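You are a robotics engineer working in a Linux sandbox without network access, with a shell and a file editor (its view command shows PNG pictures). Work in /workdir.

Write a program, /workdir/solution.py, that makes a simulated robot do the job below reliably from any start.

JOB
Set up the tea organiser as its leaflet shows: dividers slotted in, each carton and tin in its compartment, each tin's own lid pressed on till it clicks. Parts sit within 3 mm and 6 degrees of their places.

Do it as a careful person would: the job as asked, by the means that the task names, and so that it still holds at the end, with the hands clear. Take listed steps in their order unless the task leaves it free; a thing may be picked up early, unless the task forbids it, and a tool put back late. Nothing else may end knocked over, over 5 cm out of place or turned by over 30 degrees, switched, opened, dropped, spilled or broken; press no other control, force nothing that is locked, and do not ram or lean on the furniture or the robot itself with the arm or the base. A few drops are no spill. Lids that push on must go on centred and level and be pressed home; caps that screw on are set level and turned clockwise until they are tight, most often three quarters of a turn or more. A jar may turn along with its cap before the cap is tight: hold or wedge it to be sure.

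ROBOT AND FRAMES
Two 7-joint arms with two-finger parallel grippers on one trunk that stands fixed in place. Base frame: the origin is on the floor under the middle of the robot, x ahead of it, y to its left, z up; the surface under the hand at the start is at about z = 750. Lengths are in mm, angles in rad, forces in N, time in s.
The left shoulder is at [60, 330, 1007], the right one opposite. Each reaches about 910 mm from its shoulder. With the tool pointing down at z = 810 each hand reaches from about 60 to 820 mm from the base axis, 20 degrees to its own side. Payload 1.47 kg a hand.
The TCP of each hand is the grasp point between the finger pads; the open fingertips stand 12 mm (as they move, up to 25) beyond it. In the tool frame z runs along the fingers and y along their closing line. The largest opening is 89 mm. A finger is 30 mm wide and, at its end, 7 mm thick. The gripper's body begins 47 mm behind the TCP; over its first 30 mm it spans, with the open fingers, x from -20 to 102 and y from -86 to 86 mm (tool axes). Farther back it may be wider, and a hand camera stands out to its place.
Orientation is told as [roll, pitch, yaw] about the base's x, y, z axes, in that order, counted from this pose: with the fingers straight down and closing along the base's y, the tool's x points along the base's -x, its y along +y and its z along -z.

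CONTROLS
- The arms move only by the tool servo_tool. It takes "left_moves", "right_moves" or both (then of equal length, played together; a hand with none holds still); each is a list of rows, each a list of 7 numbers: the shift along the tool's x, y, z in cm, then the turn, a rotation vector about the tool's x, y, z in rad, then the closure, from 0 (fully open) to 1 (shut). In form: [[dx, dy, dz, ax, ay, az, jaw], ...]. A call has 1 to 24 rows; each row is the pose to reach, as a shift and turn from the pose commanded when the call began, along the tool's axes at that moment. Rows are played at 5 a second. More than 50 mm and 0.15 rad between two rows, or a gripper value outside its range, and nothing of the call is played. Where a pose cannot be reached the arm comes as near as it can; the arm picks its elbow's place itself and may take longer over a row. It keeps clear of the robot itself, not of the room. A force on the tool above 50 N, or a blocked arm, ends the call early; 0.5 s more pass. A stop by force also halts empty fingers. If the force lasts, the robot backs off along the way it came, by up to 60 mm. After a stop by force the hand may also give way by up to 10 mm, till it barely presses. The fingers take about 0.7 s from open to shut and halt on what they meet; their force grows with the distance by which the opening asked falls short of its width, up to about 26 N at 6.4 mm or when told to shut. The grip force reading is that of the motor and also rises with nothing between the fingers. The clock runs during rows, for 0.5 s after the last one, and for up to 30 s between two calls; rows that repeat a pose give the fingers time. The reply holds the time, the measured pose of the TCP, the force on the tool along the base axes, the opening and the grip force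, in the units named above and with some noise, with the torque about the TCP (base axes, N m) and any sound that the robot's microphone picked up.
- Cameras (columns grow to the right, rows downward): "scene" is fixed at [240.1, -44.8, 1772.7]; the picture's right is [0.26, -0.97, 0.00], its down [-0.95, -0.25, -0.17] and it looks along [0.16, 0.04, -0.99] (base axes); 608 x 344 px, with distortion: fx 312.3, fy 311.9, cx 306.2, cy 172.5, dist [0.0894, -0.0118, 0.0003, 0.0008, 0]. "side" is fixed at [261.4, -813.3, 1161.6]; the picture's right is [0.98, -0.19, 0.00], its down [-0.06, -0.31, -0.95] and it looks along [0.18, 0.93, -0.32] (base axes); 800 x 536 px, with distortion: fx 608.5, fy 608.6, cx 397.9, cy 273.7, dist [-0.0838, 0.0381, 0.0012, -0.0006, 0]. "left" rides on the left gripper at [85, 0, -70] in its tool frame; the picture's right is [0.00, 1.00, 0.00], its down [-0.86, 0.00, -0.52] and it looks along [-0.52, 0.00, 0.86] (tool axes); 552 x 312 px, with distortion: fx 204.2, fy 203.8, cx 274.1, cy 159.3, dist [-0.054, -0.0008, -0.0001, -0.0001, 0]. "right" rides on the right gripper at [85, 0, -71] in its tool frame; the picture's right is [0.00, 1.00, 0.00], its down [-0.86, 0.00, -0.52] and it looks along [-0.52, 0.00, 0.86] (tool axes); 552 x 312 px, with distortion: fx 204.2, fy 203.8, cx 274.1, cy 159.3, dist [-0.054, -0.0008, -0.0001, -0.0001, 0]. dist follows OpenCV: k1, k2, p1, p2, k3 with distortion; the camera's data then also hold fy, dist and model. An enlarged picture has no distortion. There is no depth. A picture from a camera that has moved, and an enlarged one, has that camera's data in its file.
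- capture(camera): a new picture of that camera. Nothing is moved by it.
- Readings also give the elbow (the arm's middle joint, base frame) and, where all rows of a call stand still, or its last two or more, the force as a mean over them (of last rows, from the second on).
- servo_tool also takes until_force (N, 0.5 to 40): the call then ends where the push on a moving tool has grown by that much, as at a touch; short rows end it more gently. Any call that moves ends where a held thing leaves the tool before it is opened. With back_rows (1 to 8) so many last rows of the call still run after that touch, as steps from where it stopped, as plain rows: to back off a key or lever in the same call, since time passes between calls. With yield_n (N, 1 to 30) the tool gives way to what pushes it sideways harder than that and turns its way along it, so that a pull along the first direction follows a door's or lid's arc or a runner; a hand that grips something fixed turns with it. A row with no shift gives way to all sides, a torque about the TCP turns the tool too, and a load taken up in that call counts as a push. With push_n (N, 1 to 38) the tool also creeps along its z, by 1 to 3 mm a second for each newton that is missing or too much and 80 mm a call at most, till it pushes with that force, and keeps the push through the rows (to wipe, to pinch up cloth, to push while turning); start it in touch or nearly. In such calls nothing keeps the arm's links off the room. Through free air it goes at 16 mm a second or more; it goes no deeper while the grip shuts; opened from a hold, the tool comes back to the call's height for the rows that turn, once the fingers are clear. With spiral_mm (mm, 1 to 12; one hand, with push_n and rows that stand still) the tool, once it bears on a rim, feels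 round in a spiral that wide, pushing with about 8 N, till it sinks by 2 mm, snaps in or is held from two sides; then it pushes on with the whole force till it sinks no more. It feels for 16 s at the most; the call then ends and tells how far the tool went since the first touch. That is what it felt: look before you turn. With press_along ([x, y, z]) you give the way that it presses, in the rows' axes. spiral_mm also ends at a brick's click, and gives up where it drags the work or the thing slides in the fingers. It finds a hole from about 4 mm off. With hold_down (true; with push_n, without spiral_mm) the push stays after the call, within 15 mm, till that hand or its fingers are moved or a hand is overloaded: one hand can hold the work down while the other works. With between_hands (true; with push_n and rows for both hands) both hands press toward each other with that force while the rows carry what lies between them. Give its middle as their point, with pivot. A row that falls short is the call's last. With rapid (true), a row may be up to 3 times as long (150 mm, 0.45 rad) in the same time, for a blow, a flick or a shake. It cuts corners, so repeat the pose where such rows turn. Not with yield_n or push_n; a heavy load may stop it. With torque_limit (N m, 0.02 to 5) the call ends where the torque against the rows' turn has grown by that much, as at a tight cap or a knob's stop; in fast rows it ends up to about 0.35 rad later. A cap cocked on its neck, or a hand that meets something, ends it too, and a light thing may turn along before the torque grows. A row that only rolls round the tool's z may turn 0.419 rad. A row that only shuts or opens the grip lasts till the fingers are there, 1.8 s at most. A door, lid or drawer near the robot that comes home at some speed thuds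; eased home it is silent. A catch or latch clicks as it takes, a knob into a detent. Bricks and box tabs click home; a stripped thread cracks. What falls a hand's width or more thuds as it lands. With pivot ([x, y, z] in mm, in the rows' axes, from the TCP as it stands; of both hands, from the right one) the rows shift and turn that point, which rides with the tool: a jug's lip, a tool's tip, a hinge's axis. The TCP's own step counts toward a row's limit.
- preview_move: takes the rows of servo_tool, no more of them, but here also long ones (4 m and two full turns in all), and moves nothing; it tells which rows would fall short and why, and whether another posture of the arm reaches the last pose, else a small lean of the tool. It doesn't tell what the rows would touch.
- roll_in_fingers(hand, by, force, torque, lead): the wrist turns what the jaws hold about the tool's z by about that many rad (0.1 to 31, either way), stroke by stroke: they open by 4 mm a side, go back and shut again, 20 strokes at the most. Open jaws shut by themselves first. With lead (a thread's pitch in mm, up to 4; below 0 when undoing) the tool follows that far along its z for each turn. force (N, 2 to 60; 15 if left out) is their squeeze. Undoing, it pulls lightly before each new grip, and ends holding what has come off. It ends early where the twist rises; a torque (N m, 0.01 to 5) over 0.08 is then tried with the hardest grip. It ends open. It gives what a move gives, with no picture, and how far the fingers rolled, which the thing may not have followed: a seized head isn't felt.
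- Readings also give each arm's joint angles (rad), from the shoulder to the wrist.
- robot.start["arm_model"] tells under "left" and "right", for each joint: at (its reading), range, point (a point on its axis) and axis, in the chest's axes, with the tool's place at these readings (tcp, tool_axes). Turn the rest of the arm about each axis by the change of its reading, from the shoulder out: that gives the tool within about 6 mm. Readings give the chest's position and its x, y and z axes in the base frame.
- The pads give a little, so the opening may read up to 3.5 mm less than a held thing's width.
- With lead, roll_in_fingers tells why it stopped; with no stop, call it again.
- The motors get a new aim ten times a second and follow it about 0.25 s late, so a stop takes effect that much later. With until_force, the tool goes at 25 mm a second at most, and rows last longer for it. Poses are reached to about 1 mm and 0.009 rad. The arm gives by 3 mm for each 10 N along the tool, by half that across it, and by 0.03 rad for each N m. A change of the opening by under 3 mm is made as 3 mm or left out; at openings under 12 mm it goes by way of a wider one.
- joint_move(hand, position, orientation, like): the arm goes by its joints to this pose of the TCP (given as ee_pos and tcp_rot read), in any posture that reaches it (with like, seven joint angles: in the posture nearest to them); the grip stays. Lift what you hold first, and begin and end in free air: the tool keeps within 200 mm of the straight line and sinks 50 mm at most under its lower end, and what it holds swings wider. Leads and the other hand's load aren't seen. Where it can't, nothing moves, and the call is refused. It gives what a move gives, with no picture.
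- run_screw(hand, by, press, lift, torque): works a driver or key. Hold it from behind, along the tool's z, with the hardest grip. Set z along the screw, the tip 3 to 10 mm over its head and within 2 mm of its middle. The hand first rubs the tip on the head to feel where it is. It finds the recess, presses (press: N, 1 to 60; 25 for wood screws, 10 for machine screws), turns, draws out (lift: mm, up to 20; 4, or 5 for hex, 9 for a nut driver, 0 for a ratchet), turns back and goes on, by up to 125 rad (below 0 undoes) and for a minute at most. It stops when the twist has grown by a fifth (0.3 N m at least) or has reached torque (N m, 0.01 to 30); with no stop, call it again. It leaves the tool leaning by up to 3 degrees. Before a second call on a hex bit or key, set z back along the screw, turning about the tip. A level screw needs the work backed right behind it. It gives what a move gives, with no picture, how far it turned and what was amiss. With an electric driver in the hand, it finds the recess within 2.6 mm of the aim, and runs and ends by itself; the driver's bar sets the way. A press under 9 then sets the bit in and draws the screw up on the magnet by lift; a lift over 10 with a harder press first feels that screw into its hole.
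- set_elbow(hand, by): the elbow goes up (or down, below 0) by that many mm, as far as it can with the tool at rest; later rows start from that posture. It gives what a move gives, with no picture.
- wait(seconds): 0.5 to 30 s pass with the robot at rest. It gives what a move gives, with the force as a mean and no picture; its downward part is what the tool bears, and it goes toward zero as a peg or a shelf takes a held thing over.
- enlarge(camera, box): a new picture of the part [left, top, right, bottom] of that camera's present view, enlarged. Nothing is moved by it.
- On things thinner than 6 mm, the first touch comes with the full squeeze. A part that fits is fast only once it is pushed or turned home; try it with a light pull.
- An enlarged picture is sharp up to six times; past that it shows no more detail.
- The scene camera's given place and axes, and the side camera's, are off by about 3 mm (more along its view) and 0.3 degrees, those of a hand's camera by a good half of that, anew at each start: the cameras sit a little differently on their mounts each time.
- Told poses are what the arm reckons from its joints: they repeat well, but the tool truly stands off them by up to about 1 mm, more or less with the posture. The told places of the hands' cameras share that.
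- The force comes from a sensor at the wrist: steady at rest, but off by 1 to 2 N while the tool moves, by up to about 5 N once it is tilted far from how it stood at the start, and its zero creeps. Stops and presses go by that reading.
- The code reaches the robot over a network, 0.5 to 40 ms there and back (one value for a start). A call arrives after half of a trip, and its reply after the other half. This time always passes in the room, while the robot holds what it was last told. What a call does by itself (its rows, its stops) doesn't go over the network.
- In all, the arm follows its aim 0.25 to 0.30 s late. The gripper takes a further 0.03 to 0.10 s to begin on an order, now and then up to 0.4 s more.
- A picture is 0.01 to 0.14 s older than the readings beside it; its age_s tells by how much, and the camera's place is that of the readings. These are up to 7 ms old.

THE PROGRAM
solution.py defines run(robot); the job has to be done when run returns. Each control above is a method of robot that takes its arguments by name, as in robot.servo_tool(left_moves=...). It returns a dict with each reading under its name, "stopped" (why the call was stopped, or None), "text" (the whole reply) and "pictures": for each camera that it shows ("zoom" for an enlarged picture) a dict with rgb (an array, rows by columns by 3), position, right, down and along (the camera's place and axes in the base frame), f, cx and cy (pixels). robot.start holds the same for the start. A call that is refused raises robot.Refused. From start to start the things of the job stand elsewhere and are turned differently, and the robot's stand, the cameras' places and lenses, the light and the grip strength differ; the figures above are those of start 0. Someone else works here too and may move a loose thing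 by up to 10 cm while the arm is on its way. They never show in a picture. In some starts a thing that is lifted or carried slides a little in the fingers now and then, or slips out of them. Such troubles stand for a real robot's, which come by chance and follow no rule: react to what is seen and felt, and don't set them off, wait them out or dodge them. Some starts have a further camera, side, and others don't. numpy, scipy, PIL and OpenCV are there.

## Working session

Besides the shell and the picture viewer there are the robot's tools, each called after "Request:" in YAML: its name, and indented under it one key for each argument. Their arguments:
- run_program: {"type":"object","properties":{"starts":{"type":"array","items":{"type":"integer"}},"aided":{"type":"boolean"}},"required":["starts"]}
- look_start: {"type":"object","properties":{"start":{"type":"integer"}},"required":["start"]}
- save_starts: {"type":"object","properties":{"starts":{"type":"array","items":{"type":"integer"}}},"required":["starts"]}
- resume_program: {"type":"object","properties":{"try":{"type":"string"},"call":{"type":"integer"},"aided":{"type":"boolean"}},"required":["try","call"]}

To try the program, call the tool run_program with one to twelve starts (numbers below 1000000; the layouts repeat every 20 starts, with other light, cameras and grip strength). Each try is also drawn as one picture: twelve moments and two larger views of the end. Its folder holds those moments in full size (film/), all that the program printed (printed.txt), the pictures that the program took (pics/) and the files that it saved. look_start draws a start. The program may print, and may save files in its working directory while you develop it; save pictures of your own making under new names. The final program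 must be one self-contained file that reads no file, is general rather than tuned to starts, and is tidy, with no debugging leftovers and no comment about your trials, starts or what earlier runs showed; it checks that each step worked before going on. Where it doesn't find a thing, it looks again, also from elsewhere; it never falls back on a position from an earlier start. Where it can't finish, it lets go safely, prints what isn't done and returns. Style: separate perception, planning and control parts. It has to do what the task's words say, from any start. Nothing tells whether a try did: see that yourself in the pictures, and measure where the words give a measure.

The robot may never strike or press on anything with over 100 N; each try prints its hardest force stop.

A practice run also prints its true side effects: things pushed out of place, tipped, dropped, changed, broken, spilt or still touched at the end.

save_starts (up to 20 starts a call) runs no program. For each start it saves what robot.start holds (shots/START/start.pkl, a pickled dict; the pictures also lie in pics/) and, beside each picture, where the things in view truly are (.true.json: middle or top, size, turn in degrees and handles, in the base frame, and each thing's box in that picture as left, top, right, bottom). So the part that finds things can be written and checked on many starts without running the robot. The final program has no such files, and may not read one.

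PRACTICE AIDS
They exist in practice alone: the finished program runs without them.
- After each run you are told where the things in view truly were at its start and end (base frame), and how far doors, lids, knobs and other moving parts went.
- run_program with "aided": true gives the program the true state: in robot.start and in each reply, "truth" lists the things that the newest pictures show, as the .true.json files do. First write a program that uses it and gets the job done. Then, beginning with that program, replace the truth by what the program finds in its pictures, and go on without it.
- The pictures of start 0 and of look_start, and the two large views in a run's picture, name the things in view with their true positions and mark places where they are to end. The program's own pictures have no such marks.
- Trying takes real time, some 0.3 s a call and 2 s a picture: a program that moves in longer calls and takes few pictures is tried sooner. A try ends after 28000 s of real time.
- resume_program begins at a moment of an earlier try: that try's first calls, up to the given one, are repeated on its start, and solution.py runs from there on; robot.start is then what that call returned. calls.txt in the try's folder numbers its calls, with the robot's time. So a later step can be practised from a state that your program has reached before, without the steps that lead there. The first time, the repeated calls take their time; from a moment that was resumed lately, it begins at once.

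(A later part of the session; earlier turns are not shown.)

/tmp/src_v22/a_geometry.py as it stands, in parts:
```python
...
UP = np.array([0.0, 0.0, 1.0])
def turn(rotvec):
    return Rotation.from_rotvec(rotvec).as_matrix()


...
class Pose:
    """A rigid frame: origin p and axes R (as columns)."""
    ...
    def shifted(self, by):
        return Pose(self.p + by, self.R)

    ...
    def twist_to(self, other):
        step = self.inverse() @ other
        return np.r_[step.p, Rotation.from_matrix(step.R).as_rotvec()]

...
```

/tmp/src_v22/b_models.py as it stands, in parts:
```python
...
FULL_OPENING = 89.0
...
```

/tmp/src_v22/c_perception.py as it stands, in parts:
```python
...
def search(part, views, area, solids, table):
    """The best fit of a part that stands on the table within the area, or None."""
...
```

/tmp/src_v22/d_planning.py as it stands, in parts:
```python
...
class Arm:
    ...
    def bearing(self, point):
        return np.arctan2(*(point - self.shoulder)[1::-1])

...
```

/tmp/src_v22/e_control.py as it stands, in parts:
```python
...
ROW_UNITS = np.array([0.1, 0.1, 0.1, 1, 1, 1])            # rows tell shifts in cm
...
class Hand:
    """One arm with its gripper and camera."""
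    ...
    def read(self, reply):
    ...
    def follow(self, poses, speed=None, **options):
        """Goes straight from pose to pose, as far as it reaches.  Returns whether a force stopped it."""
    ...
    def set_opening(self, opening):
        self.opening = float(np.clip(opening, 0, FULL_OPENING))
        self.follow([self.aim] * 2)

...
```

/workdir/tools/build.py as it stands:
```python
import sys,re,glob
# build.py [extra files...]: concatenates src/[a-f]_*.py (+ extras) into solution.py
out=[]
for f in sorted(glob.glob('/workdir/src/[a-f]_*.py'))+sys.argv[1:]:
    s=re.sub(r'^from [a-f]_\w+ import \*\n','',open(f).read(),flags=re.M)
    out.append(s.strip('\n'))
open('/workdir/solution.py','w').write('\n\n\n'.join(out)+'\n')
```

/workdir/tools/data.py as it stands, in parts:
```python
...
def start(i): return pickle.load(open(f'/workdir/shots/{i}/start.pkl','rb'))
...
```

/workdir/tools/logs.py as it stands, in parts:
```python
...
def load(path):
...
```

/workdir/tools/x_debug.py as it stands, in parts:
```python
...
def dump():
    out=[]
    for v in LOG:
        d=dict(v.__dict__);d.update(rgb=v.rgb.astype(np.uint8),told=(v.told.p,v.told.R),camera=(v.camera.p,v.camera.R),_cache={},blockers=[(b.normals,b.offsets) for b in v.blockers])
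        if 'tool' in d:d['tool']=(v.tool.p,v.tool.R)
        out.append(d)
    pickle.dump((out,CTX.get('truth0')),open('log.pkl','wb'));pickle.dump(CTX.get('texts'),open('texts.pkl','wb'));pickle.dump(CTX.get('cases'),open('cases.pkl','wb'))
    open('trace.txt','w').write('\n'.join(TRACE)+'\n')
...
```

```bash
cd /workdir && cat > tools/x_kick.py <<'E'
np.set_printoptions(precision=2,suppress=True,linewidth=200)
def run(robot):
    import json
    f='/tmp/kick_queue.json';q=json.load(open(f));name,word,short,lift,dx,dy,spin=q.pop(0);json.dump(q,open(f,'w'))
    robot.start.setdefault('pictures',{})
    if name not in robot.start['pictures']: robot.start['pictures'][name]=robot.capture(camera=name)['pictures'][name]
    h=Hand(robot,name)
    def show(t):
        T=robot.capture(camera=name)['truth']+robot.capture(camera='scene')['truth']
        print(t,h.pose.p,round(h.pose.yaw,2),'w',h.width,[(t['centre'],t['tilt']) for t in T if word in t['name']][:1])
    print('short',short)
    h.set_opening(max(0,52-short));print(h.pose.p,h.pose.yaw,h.width,robot.wait(seconds=0.5)[name+'_grip_force'] if 0 else '')
    h.part=None
    a=h.aim.shifted(UP*lift)
    poses=[h.aim.shifted(UP*lift*k/5) for k in range(1,5)] if lift>30 else [h.aim.shifted(UP*lift/2)]
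    poses+=[a,a]+[Pose(a.p+np.array([dx,dy,0])*k,turn(UP*spin*k)@a.R) for k in range(1,18)]
    c=float(np.clip(1-h.opening/FULL_OPENING,0,1))
    r=robot.servo_tool(**{name+'_moves':[[*map(float,h.aim.twist_to(p)*ROW_UNITS),c] for p in poses]});h.read(r)
    print(r['stopped'],r[name+'_grip_force'])
    show('after');robot.wait(seconds=3);show('later')
E
python3 tools/build.py tools/x_kick.py; python3 -c "
import json
json.dump([['right','red tea',s,20,1.5,6.5,0.07] for s in (52,7,4,2)],open('/tmp/kick_queue.json','w'))"
```

```text
(no output)
```

Request:
resume_program:
  try: "105_start158"
  call: 311
  aided: true

```text
start 158: the program ran to its end; ended at 468 s after 8 calls; force stops 0; side effects: none; picture: runs/107_start158/film.png
truly, at the start (base frame, mm): tea organiser middle [482.0, -43.0, 771.0], turned -83.0 degrees; long divider middle [361.0, -24.0, 772.0], turned -89.0 degrees; short divider middle [291.0, -25.0, 772.0], turned -89.0 degrees; short divider middle [326.0, -25.0, 772.0], turned -89.0 degrees; red tea tin middle [308.0, -191.0, 783.0], turned 107.0 degrees; green tea tin middle [339.0, -272.0, 783.0], turned -8.0 degrees; blue tea tin middle [583.0, -225.0, 783.0], turned 35.0 degrees; sugar carton middle [451.0, 121.0, 794.0], turned -88.0 degrees; stirrer carton middle [555.0, 139.0, 806.0], turned -130.0 degrees; sweetener carton middle [313.0, 168.0, 784.0], turned 112.0 degrees; red tin lid middle [629.0, -137.0, 755.0], turned -107.0 degrees; green tin lid middle [462.0, -254.0, 755.0], turned -65.0 degrees; blue tin lid middle [623.0, -21.0, 755.0], turned -3.0 degrees; large paper cup middle [343.0, 290.0, 796.0], turned -43.0 degrees; medium paper cup middle [503.0, 265.0, 789.0], turned -70.0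 degrees; small paper cup middle [610.0, 240.0, 780.0], turned 98.0 degrees
truly, at the end (base frame, mm): tea organiser middle [482.0, -43.0, 771.0], turned -83.0 degrees; long divider middle [483.0, -43.0, 774.0], turned -83.0 degrees; short divider middle [486.0, -75.0, 774.0], turned -173.0 degrees; short divider middle [479.0, -11.0, 774.0], turned -173.0 degrees; red tea tin middle [303.0, -168.0, 783.0], turned 97.0 degrees; green tea tin middle [450.0, -47.0, 789.0], turned -83.0 degrees; blue tea tin middle [583.0, -225.0, 783.0], turned 35.0 degrees; sugar carton middle [506.0, 25.0, 800.0], turned -82.0 degrees; stirrer carton middle [515.0, -40.0, 812.0], turned -174.0 degrees; sweetener carton middle [522.0, -106.0, 790.0], turned 97.0 degrees; red tin lid middle [629.0, -137.0, 755.0], turned -107.0 degrees; green tin lid middle [462.0, -254.0, 755.0], turned -65.0 degrees; blue tin lid middle [623.0, -21.0, 755.0], turned -3.0 degrees; divider stand middle [326.0, -25.0, 757.0], turned -89.0 degrees; small paper cup middle [338.0, 410.0, 780.0], turned -43.0 degrees; large paper cup middle [343.0, 545.0, 783.0], turned 47.0 degrees
short 52
[ 308.5 -190.9  821.8] 2.7910040000026664 51.6 
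stopped in row 9 (right hand): the held thing left the tool; the commanded pose is now the measured one 19.7
after [ 317.5 -153.4  842.1] -3.09 w 0.0 [([303.0, -168.0, 783.0], 0)]
later [ 317.5 -153.4  842.1] -3.09 w 0.0 [([303.0, -168.0, 783.0], 0)]
```

Request:
resume_program:
  try: "105_start158"
  call: 311
  aided: true

```text
start 158: the program ran to its end; ended at 470 s after 8 calls; force stops 0; side effects: tea tin red is still touched; picture: runs/108_start158/film.png
truly, at the start (base frame, mm): tea organiser middle [482.0, -43.0, 771.0], turned -83.0 degrees; long divider middle [361.0, -24.0, 772.0], turned -89.0 degrees; short divider middle [291.0, -25.0, 772.0], turned -89.0 degrees; short divider middle [326.0, -25.0, 772.0], turned -89.0 degrees; red tea tin middle [308.0, -191.0, 783.0], turned 107.0 degrees; green tea tin middle [339.0, -272.0, 783.0], turned -8.0 degrees; blue tea tin middle [583.0, -225.0, 783.0], turned 35.0 degrees; sugar carton middle [451.0, 121.0, 794.0], turned -88.0 degrees; stirrer carton middle [555.0, 139.0, 806.0], turned -130.0 degrees; sweetener carton middle [313.0, 168.0, 784.0], turned 112.0 degrees; red tin lid middle [629.0, -137.0, 755.0], turned -107.0 degrees; green tin lid middle [462.0, -254.0, 755.0], turned -65.0 degrees; blue tin lid middle [623.0, -21.0, 755.0], turned -3.0 degrees; large paper cup middle [343.0, 290.0, 796.0], turned -43.0 degrees; medium paper cup middle [503.0, 265.0, 789.0], turned -70.0 degrees; small paper cup middle [610.0, 240.0, 780.0], turned 98.0 degrees
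truly, at the end (base frame, mm): tea organiser middle [482.0, -43.0, 771.0], turned -83.0 degrees; long divider middle [483.0, -43.0, 774.0], turned -83.0 degrees; short divider middle [486.0, -75.0, 774.0], turned -173.0 degrees; short divider middle [479.0, -11.0, 774.0], turned -173.0 degrees; red tea tin middle [334.0, -81.0, 803.0], turned 176.0 degrees; green tea tin middle [450.0, -47.0, 789.0], turned -83.0 degrees; blue tea tin middle [583.0, -225.0, 783.0], turned 35.0 degrees; sugar carton middle [506.0, 25.0, 800.0], turned -82.0 degrees; stirrer carton middle [515.0, -40.0, 812.0], turned -174.0 degrees; sweetener carton middle [522.0, -106.0, 790.0], turned 97.0 degrees; red tin lid middle [629.0, -137.0, 755.0], turned -107.0 degrees; green tin lid middle [462.0, -254.0, 755.0], turned -65.0 degrees; blue tin lid middle [623.0, -21.0, 755.0], turned -3.0 degrees; divider stand middle [326.0, -25.0, 757.0], turned -89.0 degrees; small paper cup middle [338.0, 410.0, 780.0], turned -43.0 degrees; large paper cup middle [343.0, 545.0, 783.0], turned 47.0 degrees
short 7
[ 308.6 -190.9  821.8] 2.7910040000026664 51.6 
None 17.1
after [333.4 -80.4 841.7] -2.3 w 51.6 [([334.0, -80.0, 803.0], 0)]
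later [333.4 -80.4 841.7] -2.3 w 51.6 [([334.0, -81.0, 803.0], 0)]
```

```bash
cd /workdir && rm -f /tmp/kick_queue.json tools/x_kick.py && cp /tmp/solution_final_v22.py solution.py; grep -H "OFF .* lid" runs/*/printed.txt | awk '{print}' | grep -v "\-6[0-9]\.\|-5[0-9]\." | cut -c1-120 | head -40; echo; grep -l GRADE runs/*/printed.txt | wc -l; for s in 153 154; do echo $s; tail -75 runs/105_start$s/calls.txt | awk '{printf "%s:%s:%s ",$1,$2,substr($4,1,3)}'; echo; done
```

```text
runs/034_start12/printed.txt:OFF red tin lid [-0.5  2.6  0. ] 9.36246660660124e-15
runs/039_start58/printed.txt:OFF red tin lid [-156.6  -35.3  -42. ] 89
runs/039_start58/printed.txt:OFF green tin lid [4.2 4.6 0. ] 8.644601207484655e-16
runs/040_start62/printed.txt:OFF blue tin lid [-1. -2.  0.] 4.0227438020558185e-15
runs/046_start81/printed.txt:OFF blue tin lid [ 0.6 -0.4  2. ] 2.9819503740512025e-15
runs/046_start82/printed.txt:OFF red tin lid [-0.1  1.5  2. ] 2.8102913122353564e-15
runs/080_start136/printed.txt:OFF red tin lid [-2.   1.2 -0. ] 3.2143746265910064e-16
runs/085_start58/printed.txt:OFF green tin lid [-2.2 -1.5  0. ] 5.929487917037831e-16
runs/102_start149/printed.txt:OFF green tin lid [ 6.  -0.5  5. ] 14

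108
153
384:607.6:enl 385:613.1:ser 386:615.0:ser 387:617.1:ser 388:618.3:ser 389:619.3:ser 390:620.7:ser 391:621.7:ser 392:623.5:ser 393:626.4:ser 394:627.8:ser 395:629.4:ser 396:629.4:enl 397:629.8:enl 398:634.0:joi 399:634.0:enl 400:635.3:ser 401:642.1:ser 402:642.2:enl 403:643.6:ser 404:645.1:ser 405:650.1:ser 406:650.1:enl 407:650.2:enl 408:650.3:enl 409:655.8:ser 410:657.6:ser 411:659.8:ser 412:661.0:ser 413:662.0:ser 414:663.6:ser 415:664.6:ser 416:666.4:ser 417:669.1:ser 418:670.5:ser 419:672.1:ser 420:672.2:enl 421:672.4:enl 422:675.9:joi 423:675.9:enl 424:677.2:ser 425:684.1:ser 426:684.1:enl 427:685.4:ser 428:686.6:ser 429:688.0:ser 430:689.8:ser 431:694.7:ser 432:694.7:enl 433:694.8:enl 434:694.9:enl 435:700.4:ser 436:702.2:ser 437:704.4:ser 438:705.6:ser 439:706.6:ser 440:708.0:ser 441:709.0:ser 442:710.8:ser 443:713.8:ser 444:715.2:ser 445:716.8:ser 446:716.8:enl 447:717.1:enl 448:718.2:ser 449:719.6:ser 450:722.5:joi 451:723.7:ser 452:723.8:enl 453:726.9:joi 454:727.0:enl 455:730.0:joi 456:730.1:enl 457:732.8:ser 458:735.4:joi 
154
543:874.3:ser 544:877.1:joi 545:877.1:enl 546:880.2:joi 547:880.2:enl 548:883.2:joi 549:883.2:enl 550:896.6:joi 551:896.6:enl 552:897.8:ser 553:904.6:ser 554:904.6:enl 555:905.9:ser 556:907.2:ser 557:908.9:ser 558:913.4:ser 559:913.4:enl 560:913.4:enl 561:913.5:enl 562:914.7:ser 563:914.7:enl 564:920.2:ser 565:921.9:ser 566:924.1:ser 567:925.2:ser 568:926.1:ser 569:927.5:ser 570:928.4:ser 571:930.2:ser 572:933.1:ser 573:934.5:ser 574:936.0:ser 575:936.0:enl 576:936.2:enl 577:937.3:ser 578:940.4:joi 579:940.4:enl 580:943.3:joi 581:943.3:enl 582:946.5:joi 583:946.5:enl 584:951.0:joi 585:953.7:joi 586:955.1:ser 587:955.1:enl 588:955.2:enl 589:956.7:ser 590:960.1:ser 591:960.1:enl 592:961.3:ser 593:962.5:ser 594:963.6:ser 595:965.5:ser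 596:967.2:ser 597:968.4:ser 598:969.1:ser 599:971.9:ser 600:973.1:ser 601:974.4:ser 602:975.8:ser 603:975.8:enl 604:975.9:enl 605:977.0:ser 606:978.6:joi 607:978.6:enl 608:981.5:joi 609:981.5:enl 610:982.7:ser 611:985.9:joi 612:987.1:ser 613:987.1:enl 614:994.0:joi 615:994.0:enl 616:994.2:enl 617:996.3:joi 
```

```bash
cd /workdir && grep -h -B4 -A2 "press_lid" runs/085_start136/trace.txt | cut -c1-230 | head -40; python3 - <<'E'
import glob,re,numpy as np
rows=[]
for p in sorted(glob.glob('/workdir/runs/*/trace.txt')):
    L=open(p).read().split('\n')
    for i,l in enumerate(L):
        if "'until_force': 30" in l or "'until_force': 40" in l:
            pos=lambda x:np.array(re.search(r'\[([^\]]*)\]',x.split('}')[-1]).group(1).split(','),float)
            rows.append((p.split('/')[-2],pos(l)[2],pos(L[i-1])[2] if '    s ' in L[i-1] else np.nan,'snap' in l,l))
print(len(rows))
import collections
for k in sorted({r[0][:3] for r in rows}):
    R=[r for r in rows if r[0][:3]==k];print(k,len(R),sum(r[3] for r in R),np.round([r[1] for r in R],1))
E
```

```text
381 t585    s r 6 {'until_force': 3.0} [423.6, -57.8, 852.6] [-0.005, 0.0, -3.06] w 0.0 F [0.2, -0.1, 0.3] [0.01, 0.03, -0.01] q [0.5 0.1 0.1 0.6]   
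381 t585 point_at right green lid(423.6 -58.0 815.0|50.0 t0.0) -> 850.76
382 t588    s r 20 {'until_force': 30} [422.7, -58.3, 849.2] [-0.004, 0.007, -3.059] w 0.0 F [-0.5, -0.6, 3.7] [-0.02, 0.08, -0.01] q [0.5 0.1 0.1 0.6]  stopped in row 11 (right hand): the force on the tool changed by as much as w
382 t588 heard_click -> True
382 t588 press_lid right green lidNone -> None
383 t590    s r 4  [423.1, -58.7, 948.7] [0.003, 0.002, -3.06] w 0.0 F [0.1, -0.2, 0.6] [0.02, 0.01, -0.01] q [ 0.5 -0.   0.1  0.6]   
384 t591    s r 2  [423.1, -58.7, 948.6] [0.003, 0.0, -3.06] w 88.8 F [-0.1, -0.1, 0.5] [0.01, -0.02, -0.01] q [ 0.5 -0.   0.1  0.6]   
--
412 t635    s r 6 {'until_force': 3.0} [417.7, 6.2, 851.9] [0.0, -0.004, 2.445] w 0.0 F [0.0, -0.3, 0.5] [0.05, -0.02, 0.0] q [-0.   0.3  0.8  1.7]   
412 t635 point_at right red lid(417.9 6.6 815.0|27.5 t0.0) -> 850.76
413 t638    s r 20 {'until_force': 30} [417.5, 6.0, 849.1] [-0.007, -0.002, 2.445] w 0.0 F [-0.9, -0.5, 4.0] [0.0, -0.02, 0.0] q [-0.   0.3  0.8  1.7]  stopped in row 11 (right hand): the force on the tool changed by as much as wa
413 t638 heard_click -> True
413 t638 press_lid right red lidNone -> None
414 t639    s r 4  [417.3, 6.2, 948.7] [0.002, 0.0, 2.445] w 0.0 F [0.1, -0.3, 0.3] [0.04, 0.01, 0.0] q [-0.1  0.1  0.9  1.5]   
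415 t640    s r 2  [417.3, 6.3, 948.8] [0.002, 0.0, 2.445] w 88.8 F [0.0, -0.3, 0.3] [0.05, -0.01, 0.0] q [-0.1  0.1  0.9  1.5]   
--
445 t690    s l 6 {'until_force': 3.0} [429.2, -122.7, 852.6] [-0.005, 0.003, 0.874] w 0.0 F [0.5, 0.4, -0.1] [-0.05, 0.08, 0.0] q [ 0.1  0.8  1.  -0.9]   
445 t690 point_at left blue lid(429.4 -122.9 815.0|-47.5 t0.0) -> 850.76
446 t693    s l 20 {'until_force': 30} [429.2, -123.1, 849.0] [-0.012, 0.002, 0.875] w 0.0 F [0.0, 0.1, 2.2] [-0.02, 0.08, 0.01] q [ 0.1  0.8  1.  -0.9]  stopped in row 12 (left hand): the force on the tool changed by as much as w
446 t693 heard_click -> True
446 t693 press_lid left blue lidNone -> None
447 t695    s l 4  [429.8, -123.4, 948.2] [-0.004, 0.003, 0.874] w 0.0 F [0.4, 0.4, -0.1] [-0.06, 0.07, 0.0] q [ 0.1  0.7  1.1 -1. ]   
448 t696    s l 2  [429.8, -123.4, 948.1] [-0.004, 0.003, 0.874] w 88.8 F [0.5, 0.3, -0.1] [-0.04, 0.07, 0.0] q [ 0.1  0.7  1.1 -1. ]   
27
080 6 6 [848.8 848.9 848.6 849.3 849.1 848.9]
081 12 12 [849.  848.9 848.9 848.6 848.6 848.9 849.2 849.1 848.9 848.4 848.9 848.8]
085 9 9 [849.2 849.1 849.  848.9 849.  849.  849.3 849.  848.9]
```

```bash
cd /workdir && cat > solution.py <<'E'
import numpy as np
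def run(robot):
    s=robot.start
    h='left' if s['left_ee_pos'][2]<s['right_ee_pos'][2] else 'right'
    print([l for l in s['text'].split('\n') if not l.startswith(('left','right','chest')) or (l.startswith(h) and 'elbow' not in l)])
    T=robot.capture(camera='scene')['truth']+robot.capture(camera=h)['truth']
    print({t['name']:(t['centre'],t['foot_top_z'],t['tilt']) for t in T if ' tin' in t['name']})
    p=np.array(s[h+'_ee_pos'])
    robot.enlarge(camera=h,box=[206,140,346,220])
E
```

```text
(no output)
```

Request:
resume_program:
  try: "105_start153"
  call: 436
  aided: true

```text
start 153: the program ran to its end; ended at 702 s after 3 calls; force stops 0; side effects: tea lid blue is still touched; picture: runs/109_start153/film.png
truly, at the start (base frame, mm): tea organiser middle [448.0, -8.0, 771.0], turned 94.0 degrees; long divider middle [329.0, 48.0, 772.0], turned -81.0 degrees; short divider middle [260.0, 37.0, 772.0], turned -81.0 degrees; short divider middle [295.0, 43.0, 772.0], turned -81.0 degrees; red tea tin middle [379.0, -184.0, 783.0], turned -84.0 degrees; green tea tin middle [254.0, -122.0, 783.0], turned -93.0 degrees; blue tea tin middle [471.0, -187.0, 783.0], turned -93.0 degrees; sugar carton middle [539.0, 190.0, 794.0], turned -107.0 degrees; stirrer carton middle [589.0, 103.0, 806.0], turned -64.0 degrees; sweetener carton middle [425.0, 170.0, 784.0], turned -20.0 degrees; red tin lid middle [588.0, -155.0, 755.0], turned -4.0 degrees; green tin lid middle [579.0, -248.0, 755.0], turned 110.0 degrees; blue tin lid middle [584.0, -14.0, 755.0], turned 66.0 degrees; medium paper cup middle [453.0, 315.0, 789.0], turned -70.0 degrees; small paper cup middle [560.0, 290.0, 780.0], turned 98.0 degrees; large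 paper cup middle [293.0, 340.0, 796.0], turned -43.0 degrees
truly, at the end (base frame, mm): tea organiser middle [448.0, -8.0, 771.0], turned 94.0 degrees; long divider middle [448.0, -8.0, 774.0], turned -86.0 degrees; short divider middle [446.0, 24.0, 774.0], turned 4.0 degrees; short divider middle [451.0, -41.0, 774.0], turned 4.0 degrees; red tea tin middle [486.0, -70.0, 789.0], turned 94.0 degrees; green tea tin middle [480.0, -5.0, 789.0], turned 94.0 degrees; blue tea tin middle [476.0, 59.0, 789.0], turned 95.0 degrees; sugar carton middle [420.0, -75.0, 800.0], turned -176.0 degrees; stirrer carton middle [416.0, -11.0, 812.0], turned -86.0 degrees; sweetener carton middle [411.0, 54.0, 790.0], turned 5.0 degrees; red tin lid middle [486.0, -70.0, 819.0], turned 6.0 degrees; green tin lid middle [480.0, -5.0, 819.0], turned 138.0 degrees; blue tin lid middle [476.0, 59.0, 830.0], turned 78.0 degrees; divider stand middle [295.0, 43.0, 757.0], turned -81.0 degrees; small paper cup middle [560.0, 290.0, 780.0], turned 98.0 degrees; medium paper cup middle [453.0, 315.0, 789.0], turned -70.0 degrees
['clock: 702.2', 'right_ee_pos: [475.9, 59.6, 849.1]', 'right_tcp_rot: [0.002, 0.005, -2.281]', 'right_contact_force: [0.1, 0.3, 0.3]', 'right_moment: [-0.04, 0.02, 0.02]', 'right_grip_width: 54.3', 'right_grip_force: 27.9', 'right_joint angles: [0.466, 0.478, 0.33, 1.782, -0.192, 0.908, 0.019]', "right joints allow a turn about the tool's z of: [3.316, -3.491]"]
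{'red tea tin': ([486.0, -70.0, 789.0], [756.0, 822.0], 0), 'green tea tin': ([480.0, -5.0, 789.0], [756.0, 822.0], 0), 'blue tea tin': ([476.0, 59.0, 789.0], [756.0, 822.0], 0), 'red tin lid': ([486.0, -70.0, 819.0], [814.0, 825.0], 0), 'green tin lid': ([480.0, -5.0, 819.0], [814.0, 825.0], 0), 'blue tin lid': ([476.0, 59.0, 830.0], [825.0, 836.0], 0)}
```

Request:
resume_program:
  try: "105_start153"
  call: 442
  aided: true

```text
start 153: the program ran to its end; ended at 711 s after 3 calls; force stops 0; side effects: none; picture: runs/110_start153/film.png
truly, at the start (base frame, mm): tea organiser middle [448.0, -8.0, 771.0], turned 94.0 degrees; long divider middle [329.0, 48.0, 772.0], turned -81.0 degrees; short divider middle [260.0, 37.0, 772.0], turned -81.0 degrees; short divider middle [295.0, 43.0, 772.0], turned -81.0 degrees; red tea tin middle [379.0, -184.0, 783.0], turned -84.0 degrees; green tea tin middle [254.0, -122.0, 783.0], turned -93.0 degrees; blue tea tin middle [471.0, -187.0, 783.0], turned -93.0 degrees; sugar carton middle [539.0, 190.0, 794.0], turned -107.0 degrees; stirrer carton middle [589.0, 103.0, 806.0], turned -64.0 degrees; sweetener carton middle [425.0, 170.0, 784.0], turned -20.0 degrees; red tin lid middle [588.0, -155.0, 755.0], turned -4.0 degrees; green tin lid middle [579.0, -248.0, 755.0], turned 110.0 degrees; blue tin lid middle [584.0, -14.0, 755.0], turned 66.0 degrees; medium paper cup middle [453.0, 315.0, 789.0], turned -70.0 degrees; small paper cup middle [560.0, 290.0, 780.0], turned 98.0 degrees; large paper cup middle [293.0, 340.0, 796.0], turned -43.0 degrees
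truly, at the end (base frame, mm): tea organiser middle [448.0, -8.0, 771.0], turned 94.0 degrees; long divider middle [448.0, -8.0, 774.0], turned -86.0 degrees; short divider middle [446.0, 24.0, 774.0], turned 4.0 degrees; short divider middle [451.0, -41.0, 774.0], turned 4.0 degrees; red tea tin middle [486.0, -70.0, 789.0], turned 94.0 degrees; green tea tin middle [480.0, -5.0, 789.0], turned 94.0 degrees; blue tea tin middle [476.0, 59.0, 789.0], turned 95.0 degrees; sugar carton middle [420.0, -75.0, 800.0], turned -176.0 degrees; stirrer carton middle [416.0, -11.0, 812.0], turned -86.0 degrees; sweetener carton middle [411.0, 54.0, 790.0], turned 5.0 degrees; red tin lid middle [486.0, -70.0, 819.0], turned 6.0 degrees; green tin lid middle [480.0, -5.0, 819.0], turned 138.0 degrees; blue tin lid middle [476.0, 59.0, 821.0], turned 77.0 degrees; divider stand middle [295.0, 43.0, 757.0], turned -81.0 degrees; small paper cup middle [560.0, 290.0, 780.0], turned 98.0 degrees; medium paper cup middle [453.0, 315.0, 789.0], turned -70.0 degrees
['clock: 710.8', 'right_ee_pos: [476.0, 59.9, 852.0]', 'right_tcp_rot: [0.002, 0.005, -2.281]', 'right_contact_force: [0.0, 0.5, 0.3]', 'right_moment: [-0.06, -0.01, 0.01]', 'right_grip_width: 0.0', 'right_grip_force: 20.1', 'right_joint angles: [0.466, 0.475, 0.332, 1.777, -0.19, 0.916, 0.017]', "right joints allow a turn about the tool's z of: [3.316, -3.491]"]
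{'red tea tin': ([486.0, -70.0, 789.0], [756.0, 822.0], 0), 'green tea tin': ([480.0, -5.0, 789.0], [756.0, 822.0], 0), 'blue tea tin': ([476.0, 59.0, 789.0], [756.0, 822.0], 0), 'red tin lid': ([486.0, -70.0, 819.0], [814.0, 825.0], 0), 'green tin lid': ([480.0, -5.0, 819.0], [814.0, 825.0], 0), 'blue tin lid': ([476.0, 59.0, 821.0], [815.0, 826.0], 0)}
```

Request:
resume_program:
  try: "105_start153"
  call: 443
  aided: true

```text
start 153: the program ran to its end; ended at 714 s after 3 calls; force stops 0; side effects: tea lid blue is still touched; picture: runs/111_start153/film.png
truly, at the start (base frame, mm): tea organiser middle [448.0, -8.0, 771.0], turned 94.0 degrees; long divider middle [329.0, 48.0, 772.0], turned -81.0 degrees; short divider middle [260.0, 37.0, 772.0], turned -81.0 degrees; short divider middle [295.0, 43.0, 772.0], turned -81.0 degrees; red tea tin middle [379.0, -184.0, 783.0], turned -84.0 degrees; green tea tin middle [254.0, -122.0, 783.0], turned -93.0 degrees; blue tea tin middle [471.0, -187.0, 783.0], turned -93.0 degrees; sugar carton middle [539.0, 190.0, 794.0], turned -107.0 degrees; stirrer carton middle [589.0, 103.0, 806.0], turned -64.0 degrees; sweetener carton middle [425.0, 170.0, 784.0], turned -20.0 degrees; red tin lid middle [588.0, -155.0, 755.0], turned -4.0 degrees; green tin lid middle [579.0, -248.0, 755.0], turned 110.0 degrees; blue tin lid middle [584.0, -14.0, 755.0], turned 66.0 degrees; medium paper cup middle [453.0, 315.0, 789.0], turned -70.0 degrees; small paper cup middle [560.0, 290.0, 780.0], turned 98.0 degrees; large paper cup middle [293.0, 340.0, 796.0], turned -43.0 degrees
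truly, at the end (base frame, mm): tea organiser middle [448.0, -8.0, 771.0], turned 94.0 degrees; long divider middle [448.0, -8.0, 774.0], turned -86.0 degrees; short divider middle [446.0, 24.0, 774.0], turned 4.0 degrees; short divider middle [451.0, -41.0, 774.0], turned 4.0 degrees; red tea tin middle [486.0, -70.0, 789.0], turned 94.0 degrees; green tea tin middle [480.0, -5.0, 789.0], turned 94.0 degrees; blue tea tin middle [476.0, 59.0, 789.0], turned 95.0 degrees; sugar carton middle [421.0, -75.0, 800.0], turned -176.0 degrees; stirrer carton middle [416.0, -11.0, 812.0], turned -86.0 degrees; sweetener carton middle [411.0, 54.0, 790.0], turned 5.0 degrees; red tin lid middle [486.0, -70.0, 819.0], turned 6.0 degrees; green tin lid middle [480.0, -5.0, 819.0], turned 138.0 degrees; blue tin lid middle [475.0, 59.0, 821.0], turned 77.0 degrees; divider stand middle [295.0, 43.0, 757.0], turned -81.0 degrees; small paper cup middle [560.0, 290.0, 780.0], turned 98.0 degrees; medium paper cup middle [453.0, 315.0, 789.0], turned -70.0 degrees
['clock: 713.8', 'right_ee_pos: [475.3, 59.2, 850.2]', 'right_tcp_rot: [0.005, 0.007, -2.281]', 'right_contact_force: [0.8, 0.2, 2.2]', 'right_moment: [-0.05, 0.04, 0.01]', 'right_grip_width: 0.0', 'right_grip_force: 22.1', 'right_joint angles: [0.468, 0.473, 0.33, 1.785, -0.194, 0.908, 0.023]', "right joints allow a turn about the tool's z of: [3.316, -3.491]", 'heard: snap', "stopped in row 13 (right hand): the force on the tool changed by as much as was asked; the commanded pose now lies on the row's line, as far along as the tool got"]
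{'red tea tin': ([486.0, -70.0, 789.0], [756.0, 822.0], 0), 'green tea tin': ([480.0, -5.0, 789.0], [756.0, 822.0], 0), 'blue tea tin': ([476.0, 59.0, 789.0], [756.0, 822.0], 0), 'red tin lid': ([486.0, -70.0, 819.0], [814.0, 825.0], 0), 'green tin lid': ([480.0, -5.0, 819.0], [814.0, 825.0], 0), 'blue tin lid': ([475.0, 59.0, 821.0], [815.0, 826.0], 0)}
```

```bash
cd /workdir && cat tools/x_press.py | head -40; cat > tools/x_press5.py <<'E'
np.set_printoptions(precision=2,suppress=True,linewidth=200)
def run(robot):
    import json
    f='/tmp/press_queue.json';q=json.load(open(f));mode,*args=q.pop(0);json.dump(q,open(f,'w'))
    name='left' if robot.start['left_grip_width']<5 else 'right'
    robot.start.setdefault('pictures',{})
    if name not in robot.start['pictures']: robot.start['pictures'][name]=robot.capture(camera=name)['pictures'][name]
    h=Hand(robot,name);h.opening=0
    def show(t,truth=True):
        T=robot.capture(camera='scene')['truth']+robot.capture(camera=name)['truth'] if truth else []
        T=sorted([t for t in T if 'tin lid' in t['name']],key=lambda t:np.linalg.norm(t['centre'][:2]-h.pose.p[:2]))[:1]
        print(t,h.pose.p,h.wrench[:3],'SNAP' if h.clicked else '',[(t['centre'],t['foot_top_z'],t['tilt']) for t in T]);h.clicked=False
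    outward = turn(UP * h.arm.bearing(h.aim.p))[:, 0];down=-(UP+0.3*outward)
    a=h.aim;print(mode,args)
    if mode=='steps':
        for d in args:
            h.follow([a.shifted(d*down)]*2);show(d,False)
        h.follow([a,a])
    elif mode=='until':
        speed,force=args;h.follow([a.shifted((15+force)*down)],speed,until_force=force)
    elif mode=='rows':
        h.follow([a.shifted(d*down) for d in args],500);show('pressed',False);h.follow([a,a],500)
    show('end')
E
python3 tools/build.py tools/x_press5.py; python3 -c "
import json
json.dump([['steps',1,2,3,4,5,6,7,8,9,10,11,12,13],['until',12,30]],open('/tmp/press_queue.json','w'))"
```

```text
np.set_printoptions(precision=2,suppress=True,linewidth=200)
import sys
def run(robot):
    h=Hand.__new__(Hand);h.robot,h.name=robot,'right';h.read(robot.start);h.aim=h.pose;h.opening=0;h.load=None;h.heard=''
    def show(t): print(t,h.pose.p,h.reply['right_tcp_rot'],h.force,h.moment,h.reply['stopped'] and h.reply['stopped'][:30],'SNAP' if 'snap' in h.reply['text'] else '',h.reply['clock'])
    show('start')
    p0=h.pose
    def rel():
        h.follow([h.aim.shifted(UP*25)]*2);h.aim=h.pose;show('up');h.move(p0.shifted(UP*8));h.lower(p0.p[2]-8,8,3);show('touch')
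    d=np.array([0.73,0.69,0])*-0.3-UP
    for rep in range(4):
        h.follow([h.aim.shifted(d*25)],12,until_force=26);show('slant')
        print([(t['name'],t['centre']) for t in h.reply.get('truth',[]) if 'green' in t['name']])
        rel()
        r=robot.capture(camera='right');print([(t['name'],t['centre']) for t in r.get('truth',[]) if 'green' in t['name']])
    h.follow([h.aim.shifted(UP*40)]*2)
```

Request:
resume_program:
  try: "105_start153"
  call: 442
  aided: true

```text
start 153: the program ran to its end; ended at 725 s after 17 calls; force stops 0; side effects: none; picture: runs/112_start153/film.png
truly, at the start (base frame, mm): tea organiser middle [448.0, -8.0, 771.0], turned 94.0 degrees; long divider middle [329.0, 48.0, 772.0], turned -81.0 degrees; short divider middle [260.0, 37.0, 772.0], turned -81.0 degrees; short divider middle [295.0, 43.0, 772.0], turned -81.0 degrees; red tea tin middle [379.0, -184.0, 783.0], turned -84.0 degrees; green tea tin middle [254.0, -122.0, 783.0], turned -93.0 degrees; blue tea tin middle [471.0, -187.0, 783.0], turned -93.0 degrees; sugar carton middle [539.0, 190.0, 794.0], turned -107.0 degrees; stirrer carton middle [589.0, 103.0, 806.0], turned -64.0 degrees; sweetener carton middle [425.0, 170.0, 784.0], turned -20.0 degrees; red tin lid middle [588.0, -155.0, 755.0], turned -4.0 degrees; green tin lid middle [579.0, -248.0, 755.0], turned 110.0 degrees; blue tin lid middle [584.0, -14.0, 755.0], turned 66.0 degrees; medium paper cup middle [453.0, 315.0, 789.0], turned -70.0 degrees; small paper cup middle [560.0, 290.0, 780.0], turned 98.0 degrees; large paper cup middle [293.0, 340.0, 796.0], turned -43.0 degrees
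truly, at the end (base frame, mm): tea organiser middle [448.0, -8.0, 771.0], turned 94.0 degrees; long divider middle [448.0, -8.0, 774.0], turned -86.0 degrees; short divider middle [446.0, 24.0, 774.0], turned 4.0 degrees; short divider middle [451.0, -41.0, 774.0], turned 4.0 degrees; red tea tin middle [486.0, -70.0, 789.0], turned 94.0 degrees; green tea tin middle [480.0, -5.0, 789.0], turned 94.0 degrees; blue tea tin middle [475.0, 59.0, 789.0], turned 95.0 degrees; sugar carton middle [421.0, -75.0, 800.0], turned -176.0 degrees; stirrer carton middle [416.0, -11.0, 812.0], turned -86.0 degrees; sweetener carton middle [411.0, 54.0, 790.0], turned 5.0 degrees; red tin lid middle [486.0, -70.0, 819.0], turned 6.0 degrees; green tin lid middle [480.0, -5.0, 819.0], turned 138.0 degrees; blue tin lid middle [475.0, 59.0, 821.0], turned 77.0 degrees; divider stand middle [295.0, 43.0, 757.0], turned -81.0 degrees; small paper cup middle [560.0, 290.0, 780.0], turned 98.0 degrees; medium paper cup middle [453.0, 315.0, 789.0], turned -70.0 degrees
steps [1, 2, 3, 4, 5, 6, 7, 8, 9, 10, 11, 12, 13]
1 [476.2  59.1 851.1] [0.1 0.1 0.5]  []
2 [476.   59.2 850. ] [-0.1  0.3  0.6]  []
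3 [475.7  59.2 849.8] [-0.4 -0.1  2.8]  []
4 [475.8  59.3 849.7] [-0.6 -0.4  4.2]  []
5 [475.7  59.1 849.6] [0.2 0.6 5.3]  []
6 [475.7  59.1 849.6] [0.1 0.5 5.3]  []
7 [475.7  59.  849.6] [0.  0.3 6.8]  []
8 [475.8  59.1 849.5] [-0.4 -0.2  8.2]  []
9 [475.8  59.3 849.6] [ 0.  -0.2  9. ]  []
10 [475.9  59.5 849.6] [-0.4 -0.6 11. ]  []
11 [476.1  59.4 849.5] [-0.5  0.2 11.9]  []
12 [476.   59.4 849.5] [ 0.   0.1 12.9]  []
13 [476.   59.5 849.4] [-0.5 -0.2 14.4]  []
end [476.9  59.  851.9] [-0.4  0.3  0.5]  [([475.0, 59.0, 821.0], [815.0, 826.0], 0)]
```

```bash
cd /workdir && python3 -c "
import json
json.dump([['steps',10,13,14,15,16,17,18,19,20,22,24,26,28,30,33],['until',12,30]],open('/tmp/press_queue.json','w'))"
```

```text
(no output)
```

Request:
resume_program:
  try: "105_start153"
  call: 442
  aided: true

```text
start 153: the program ran to its end; ended at 727 s after 19 calls; force stops 0; side effects: none; picture: runs/113_start153/film.png
truly, at the start (base frame, mm): tea organiser middle [448.0, -8.0, 771.0], turned 94.0 degrees; long divider middle [329.0, 48.0, 772.0], turned -81.0 degrees; short divider middle [260.0, 37.0, 772.0], turned -81.0 degrees; short divider middle [295.0, 43.0, 772.0], turned -81.0 degrees; red tea tin middle [379.0, -184.0, 783.0], turned -84.0 degrees; green tea tin middle [254.0, -122.0, 783.0], turned -93.0 degrees; blue tea tin middle [471.0, -187.0, 783.0], turned -93.0 degrees; sugar carton middle [539.0, 190.0, 794.0], turned -107.0 degrees; stirrer carton middle [589.0, 103.0, 806.0], turned -64.0 degrees; sweetener carton middle [425.0, 170.0, 784.0], turned -20.0 degrees; red tin lid middle [588.0, -155.0, 755.0], turned -4.0 degrees; green tin lid middle [579.0, -248.0, 755.0], turned 110.0 degrees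; blue tin lid middle [584.0, -14.0, 755.0], turned 66.0 degrees; medium paper cup middle [453.0, 315.0, 789.0], turned -70.0 degrees; small paper cup middle [560.0, 290.0, 780.0], turned 98.0 degrees; large paper cup middle [293.0, 340.0, 796.0], turned -43.0 degrees
truly, at the end (base frame, mm): tea organiser middle [448.0, -8.0, 771.0], turned 94.0 degrees; long divider middle [448.0, -8.0, 774.0], turned -86.0 degrees; short divider middle [446.0, 24.0, 774.0], turned 4.0 degrees; short divider middle [451.0, -40.0, 774.0], turned 4.0 degrees; red tea tin middle [486.0, -69.0, 789.0], turned 94.0 degrees; green tea tin middle [480.0, -5.0, 789.0], turned 94.0 degrees; blue tea tin middle [475.0, 58.0, 789.0], turned 95.0 degrees; sugar carton middle [421.0, -75.0, 800.0], turned -176.0 degrees; stirrer carton middle [416.0, -11.0, 812.0], turned -86.0 degrees; sweetener carton middle [411.0, 55.0, 790.0], turned 5.0 degrees; red tin lid middle [486.0, -69.0, 819.0], turned 6.0 degrees; green tin lid middle [480.0, -5.0, 819.0], turned 138.0 degrees; blue tin lid middle [475.0, 58.0, 819.0], turned 77.0 degrees; divider stand middle [295.0, 43.0, 757.0], turned -81.0 degrees; small paper cup middle [560.0, 290.0, 780.0], turned 98.0 degrees; medium paper cup middle [453.0, 315.0, 789.0], turned -70.0 degrees
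steps [10, 13, 14, 15, 16, 17, 18, 19, 20, 22, 24, 26, 28, 30, 33]
10 [475.5  59.4 849.5] [-0.6  0.4  9.6]  []
13 [475.5  59.4 849.4] [-0.9  0.1 13.6]  []
14 [475.6  59.5 849.3] [-1.2 -0.7 15.2]  []
15 [475.7  59.7 849.2] [-1.7 -1.3 16.7]  []
16 [475.8  59.6 849. ] [-0.3  0.1 17.5]  []
17 [475.9  59.4 848.3] [-0.8  0.  18. ] SNAP []
18 [476.   59.5 848.3] [-0.8 -0.2 19.3]  []
19 [475.9  59.5 848.3] [-0.1 -0.2 20.3]  []
20 [475.9  59.5 848.3] [-0.5 -0.7 21.4]  []
22 [476.1  59.5 848.2] [-1.5 -0.6 24.8]  []
24 [476.1  59.6 848.2] [-1.  -0.7 27.2]  []
26 [476.   59.7 848.1] [-0.6 -1.3 30. ]  []
28 [476.2  59.8 848.1] [-1.7 -1.2 32.6]  []
30 [476.2  59.9 848.1] [-1.2 -1.2 35.1]  []
33 [476.2  59.9 848. ] [-1.4 -1.1 39.3]  []
end [476.1  60.  852.6] [ 0.  -0.1  0.5]  [([475.0, 58.0, 819.0], [814.0, 825.0], 0)]
```

```bash
cd /workdir && python3 -c "
import json
json.dump([['until',s,30] for s in (12,11,13,7,20)],open('/tmp/press_queue.json','w'))"; python3 - <<'E'
import glob,pickle,collections
C=collections.Counter()
for f in sorted(glob.glob('/workdir/runs/0[4-9]*/log.pkl')):
    try: L,T=pickle.load(open(f,'rb'))
    except Exception: continue
    last={}
    for d in L[-4:]:
        for t in d.get('truth') or []:
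            if 'tin lid' in t['name']: last[t['name']]=t
    for t in last.values():
        if t['centre'][2]>810: C[(t['centre'][2],*t['foot_top_z'])]+=1
print(C)
E
```

```text
Counter({(819.0, 814.0, 825.0): 115, (821.0, 815.0, 826.0): 2})
```

Request:
resume_program:
  try: "105_start153"
  call: 442
  aided: true

```text
start 153: the program ran to its end; ended at 714 s after 4 calls; force stops 0; side effects: tea lid blue is still touched; picture: runs/114_start153/film.png
truly, at the start (base frame, mm): tea organiser middle [448.0, -8.0, 771.0], turned 94.0 degrees; long divider middle [329.0, 48.0, 772.0], turned -81.0 degrees; short divider middle [260.0, 37.0, 772.0], turned -81.0 degrees; short divider middle [295.0, 43.0, 772.0], turned -81.0 degrees; red tea tin middle [379.0, -184.0, 783.0], turned -84.0 degrees; green tea tin middle [254.0, -122.0, 783.0], turned -93.0 degrees; blue tea tin middle [471.0, -187.0, 783.0], turned -93.0 degrees; sugar carton middle [539.0, 190.0, 794.0], turned -107.0 degrees; stirrer carton middle [589.0, 103.0, 806.0], turned -64.0 degrees; sweetener carton middle [425.0, 170.0, 784.0], turned -20.0 degrees; red tin lid middle [588.0, -155.0, 755.0], turned -4.0 degrees; green tin lid middle [579.0, -248.0, 755.0], turned 110.0 degrees; blue tin lid middle [584.0, -14.0, 755.0], turned 66.0 degrees; medium paper cup middle [453.0, 315.0, 789.0], turned -70.0 degrees; small paper cup middle [560.0, 290.0, 780.0], turned 98.0 degrees; large paper cup middle [293.0, 340.0, 796.0], turned -43.0 degrees
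truly, at the end (base frame, mm): tea organiser middle [448.0, -8.0, 771.0], turned 94.0 degrees; long divider middle [448.0, -8.0, 774.0], turned -86.0 degrees; short divider middle [446.0, 24.0, 774.0], turned 4.0 degrees; short divider middle [451.0, -41.0, 774.0], turned 4.0 degrees; red tea tin middle [486.0, -70.0, 789.0], turned 94.0 degrees; green tea tin middle [480.0, -5.0, 789.0], turned 94.0 degrees; blue tea tin middle [476.0, 59.0, 789.0], turned 95.0 degrees; sugar carton middle [421.0, -75.0, 800.0], turned -176.0 degrees; stirrer carton middle [416.0, -11.0, 812.0], turned -86.0 degrees; sweetener carton middle [411.0, 54.0, 790.0], turned 5.0 degrees; red tin lid middle [486.0, -70.0, 819.0], turned 6.0 degrees; green tin lid middle [480.0, -5.0, 819.0], turned 138.0 degrees; blue tin lid middle [476.0, 59.0, 819.0], turned 77.0 degrees; divider stand middle [295.0, 43.0, 757.0], turned -81.0 degrees; small paper cup middle [560.0, 290.0, 780.0], turned 98.0 degrees; medium paper cup middle [453.0, 315.0, 789.0], turned -70.0 degrees
until [12, 30]
end [475.8  59.  848.7] [-0.7 -0.2  2.7] SNAP [([476.0, 59.0, 819.0], [814.0, 825.0], 0)]
```

Request:
resume_program:
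  try: "105_start153"
  call: 442
  aided: true

```text
start 153: the program ran to its end; ended at 714 s after 4 calls; force stops 0; side effects: tea lid blue is still touched; picture: runs/115_start153/film.png
truly, at the start (base frame, mm): tea organiser middle [448.0, -8.0, 771.0], turned 94.0 degrees; long divider middle [329.0, 48.0, 772.0], turned -81.0 degrees; short divider middle [260.0, 37.0, 772.0], turned -81.0 degrees; short divider middle [295.0, 43.0, 772.0], turned -81.0 degrees; red tea tin middle [379.0, -184.0, 783.0], turned -84.0 degrees; green tea tin middle [254.0, -122.0, 783.0], turned -93.0 degrees; blue tea tin middle [471.0, -187.0, 783.0], turned -93.0 degrees; sugar carton middle [539.0, 190.0, 794.0], turned -107.0 degrees; stirrer carton middle [589.0, 103.0, 806.0], turned -64.0 degrees; sweetener carton middle [425.0, 170.0, 784.0], turned -20.0 degrees; red tin lid middle [588.0, -155.0, 755.0], turned -4.0 degrees; green tin lid middle [579.0, -248.0, 755.0], turned 110.0 degrees; blue tin lid middle [584.0, -14.0, 755.0], turned 66.0 degrees; medium paper cup middle [453.0, 315.0, 789.0], turned -70.0 degrees; small paper cup middle [560.0, 290.0, 780.0], turned 98.0 degrees; large paper cup middle [293.0, 340.0, 796.0], turned -43.0 degrees
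truly, at the end (base frame, mm): tea organiser middle [448.0, -8.0, 771.0], turned 94.0 degrees; long divider middle [448.0, -8.0, 774.0], turned -86.0 degrees; short divider middle [446.0, 24.0, 774.0], turned 4.0 degrees; short divider middle [451.0, -41.0, 774.0], turned 4.0 degrees; red tea tin middle [486.0, -70.0, 789.0], turned 94.0 degrees; green tea tin middle [480.0, -5.0, 789.0], turned 94.0 degrees; blue tea tin middle [476.0, 59.0, 789.0], turned 95.0 degrees; sugar carton middle [421.0, -75.0, 800.0], turned -176.0 degrees; stirrer carton middle [416.0, -11.0, 812.0], turned -86.0 degrees; sweetener carton middle [411.0, 54.0, 790.0], turned 5.0 degrees; red tin lid middle [486.0, -70.0, 819.0], turned 6.0 degrees; green tin lid middle [480.0, -5.0, 819.0], turned 138.0 degrees; blue tin lid middle [476.0, 59.0, 819.0], turned 77.0 degrees; divider stand middle [295.0, 43.0, 757.0], turned -81.0 degrees; small paper cup middle [560.0, 290.0, 780.0], turned 98.0 degrees; medium paper cup middle [453.0, 315.0, 789.0], turned -70.0 degrees
until [11, 30]
end [475.8  59.  848.7] [-0.9 -0.8  2.7] SNAP [([476.0, 59.0, 819.0], [814.0, 825.0], 0)]
```

Request:
resume_program:
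  try: "105_start153"
  call: 442
  aided: true

```text
start 153: the program ran to its end; ended at 714 s after 4 calls; force stops 0; side effects: tea lid blue is still touched; picture: runs/116_start153/film.png
truly, at the start (base frame, mm): tea organiser middle [448.0, -8.0, 771.0], turned 94.0 degrees; long divider middle [329.0, 48.0, 772.0], turned -81.0 degrees; short divider middle [260.0, 37.0, 772.0], turned -81.0 degrees; short divider middle [295.0, 43.0, 772.0], turned -81.0 degrees; red tea tin middle [379.0, -184.0, 783.0], turned -84.0 degrees; green tea tin middle [254.0, -122.0, 783.0], turned -93.0 degrees; blue tea tin middle [471.0, -187.0, 783.0], turned -93.0 degrees; sugar carton middle [539.0, 190.0, 794.0], turned -107.0 degrees; stirrer carton middle [589.0, 103.0, 806.0], turned -64.0 degrees; sweetener carton middle [425.0, 170.0, 784.0], turned -20.0 degrees; red tin lid middle [588.0, -155.0, 755.0], turned -4.0 degrees; green tin lid middle [579.0, -248.0, 755.0], turned 110.0 degrees; blue tin lid middle [584.0, -14.0, 755.0], turned 66.0 degrees; medium paper cup middle [453.0, 315.0, 789.0], turned -70.0 degrees; small paper cup middle [560.0, 290.0, 780.0], turned 98.0 degrees; large paper cup middle [293.0, 340.0, 796.0], turned -43.0 degrees
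truly, at the end (base frame, mm): tea organiser middle [448.0, -8.0, 771.0], turned 94.0 degrees; long divider middle [448.0, -8.0, 774.0], turned -86.0 degrees; short divider middle [446.0, 24.0, 774.0], turned 4.0 degrees; short divider middle [451.0, -41.0, 774.0], turned 4.0 degrees; red tea tin middle [486.0, -70.0, 789.0], turned 94.0 degrees; green tea tin middle [480.0, -5.0, 789.0], turned 94.0 degrees; blue tea tin middle [476.0, 59.0, 789.0], turned 95.0 degrees; sugar carton middle [421.0, -75.0, 800.0], turned -176.0 degrees; stirrer carton middle [416.0, -11.0, 812.0], turned -86.0 degrees; sweetener carton middle [411.0, 54.0, 790.0], turned 5.0 degrees; red tin lid middle [486.0, -70.0, 819.0], turned 6.0 degrees; green tin lid middle [480.0, -5.0, 819.0], turned 138.0 degrees; blue tin lid middle [476.0, 59.0, 819.0], turned 77.0 degrees; divider stand middle [295.0, 43.0, 757.0], turned -81.0 degrees; small paper cup middle [560.0, 290.0, 780.0], turned 98.0 degrees; medium paper cup middle [453.0, 315.0, 789.0], turned -70.0 degrees
until [13, 30]
end [475.9  59.1 848.8] [-0.5 -0.4  2.6] SNAP [([476.0, 59.0, 819.0], [814.0, 825.0], 0)]
```

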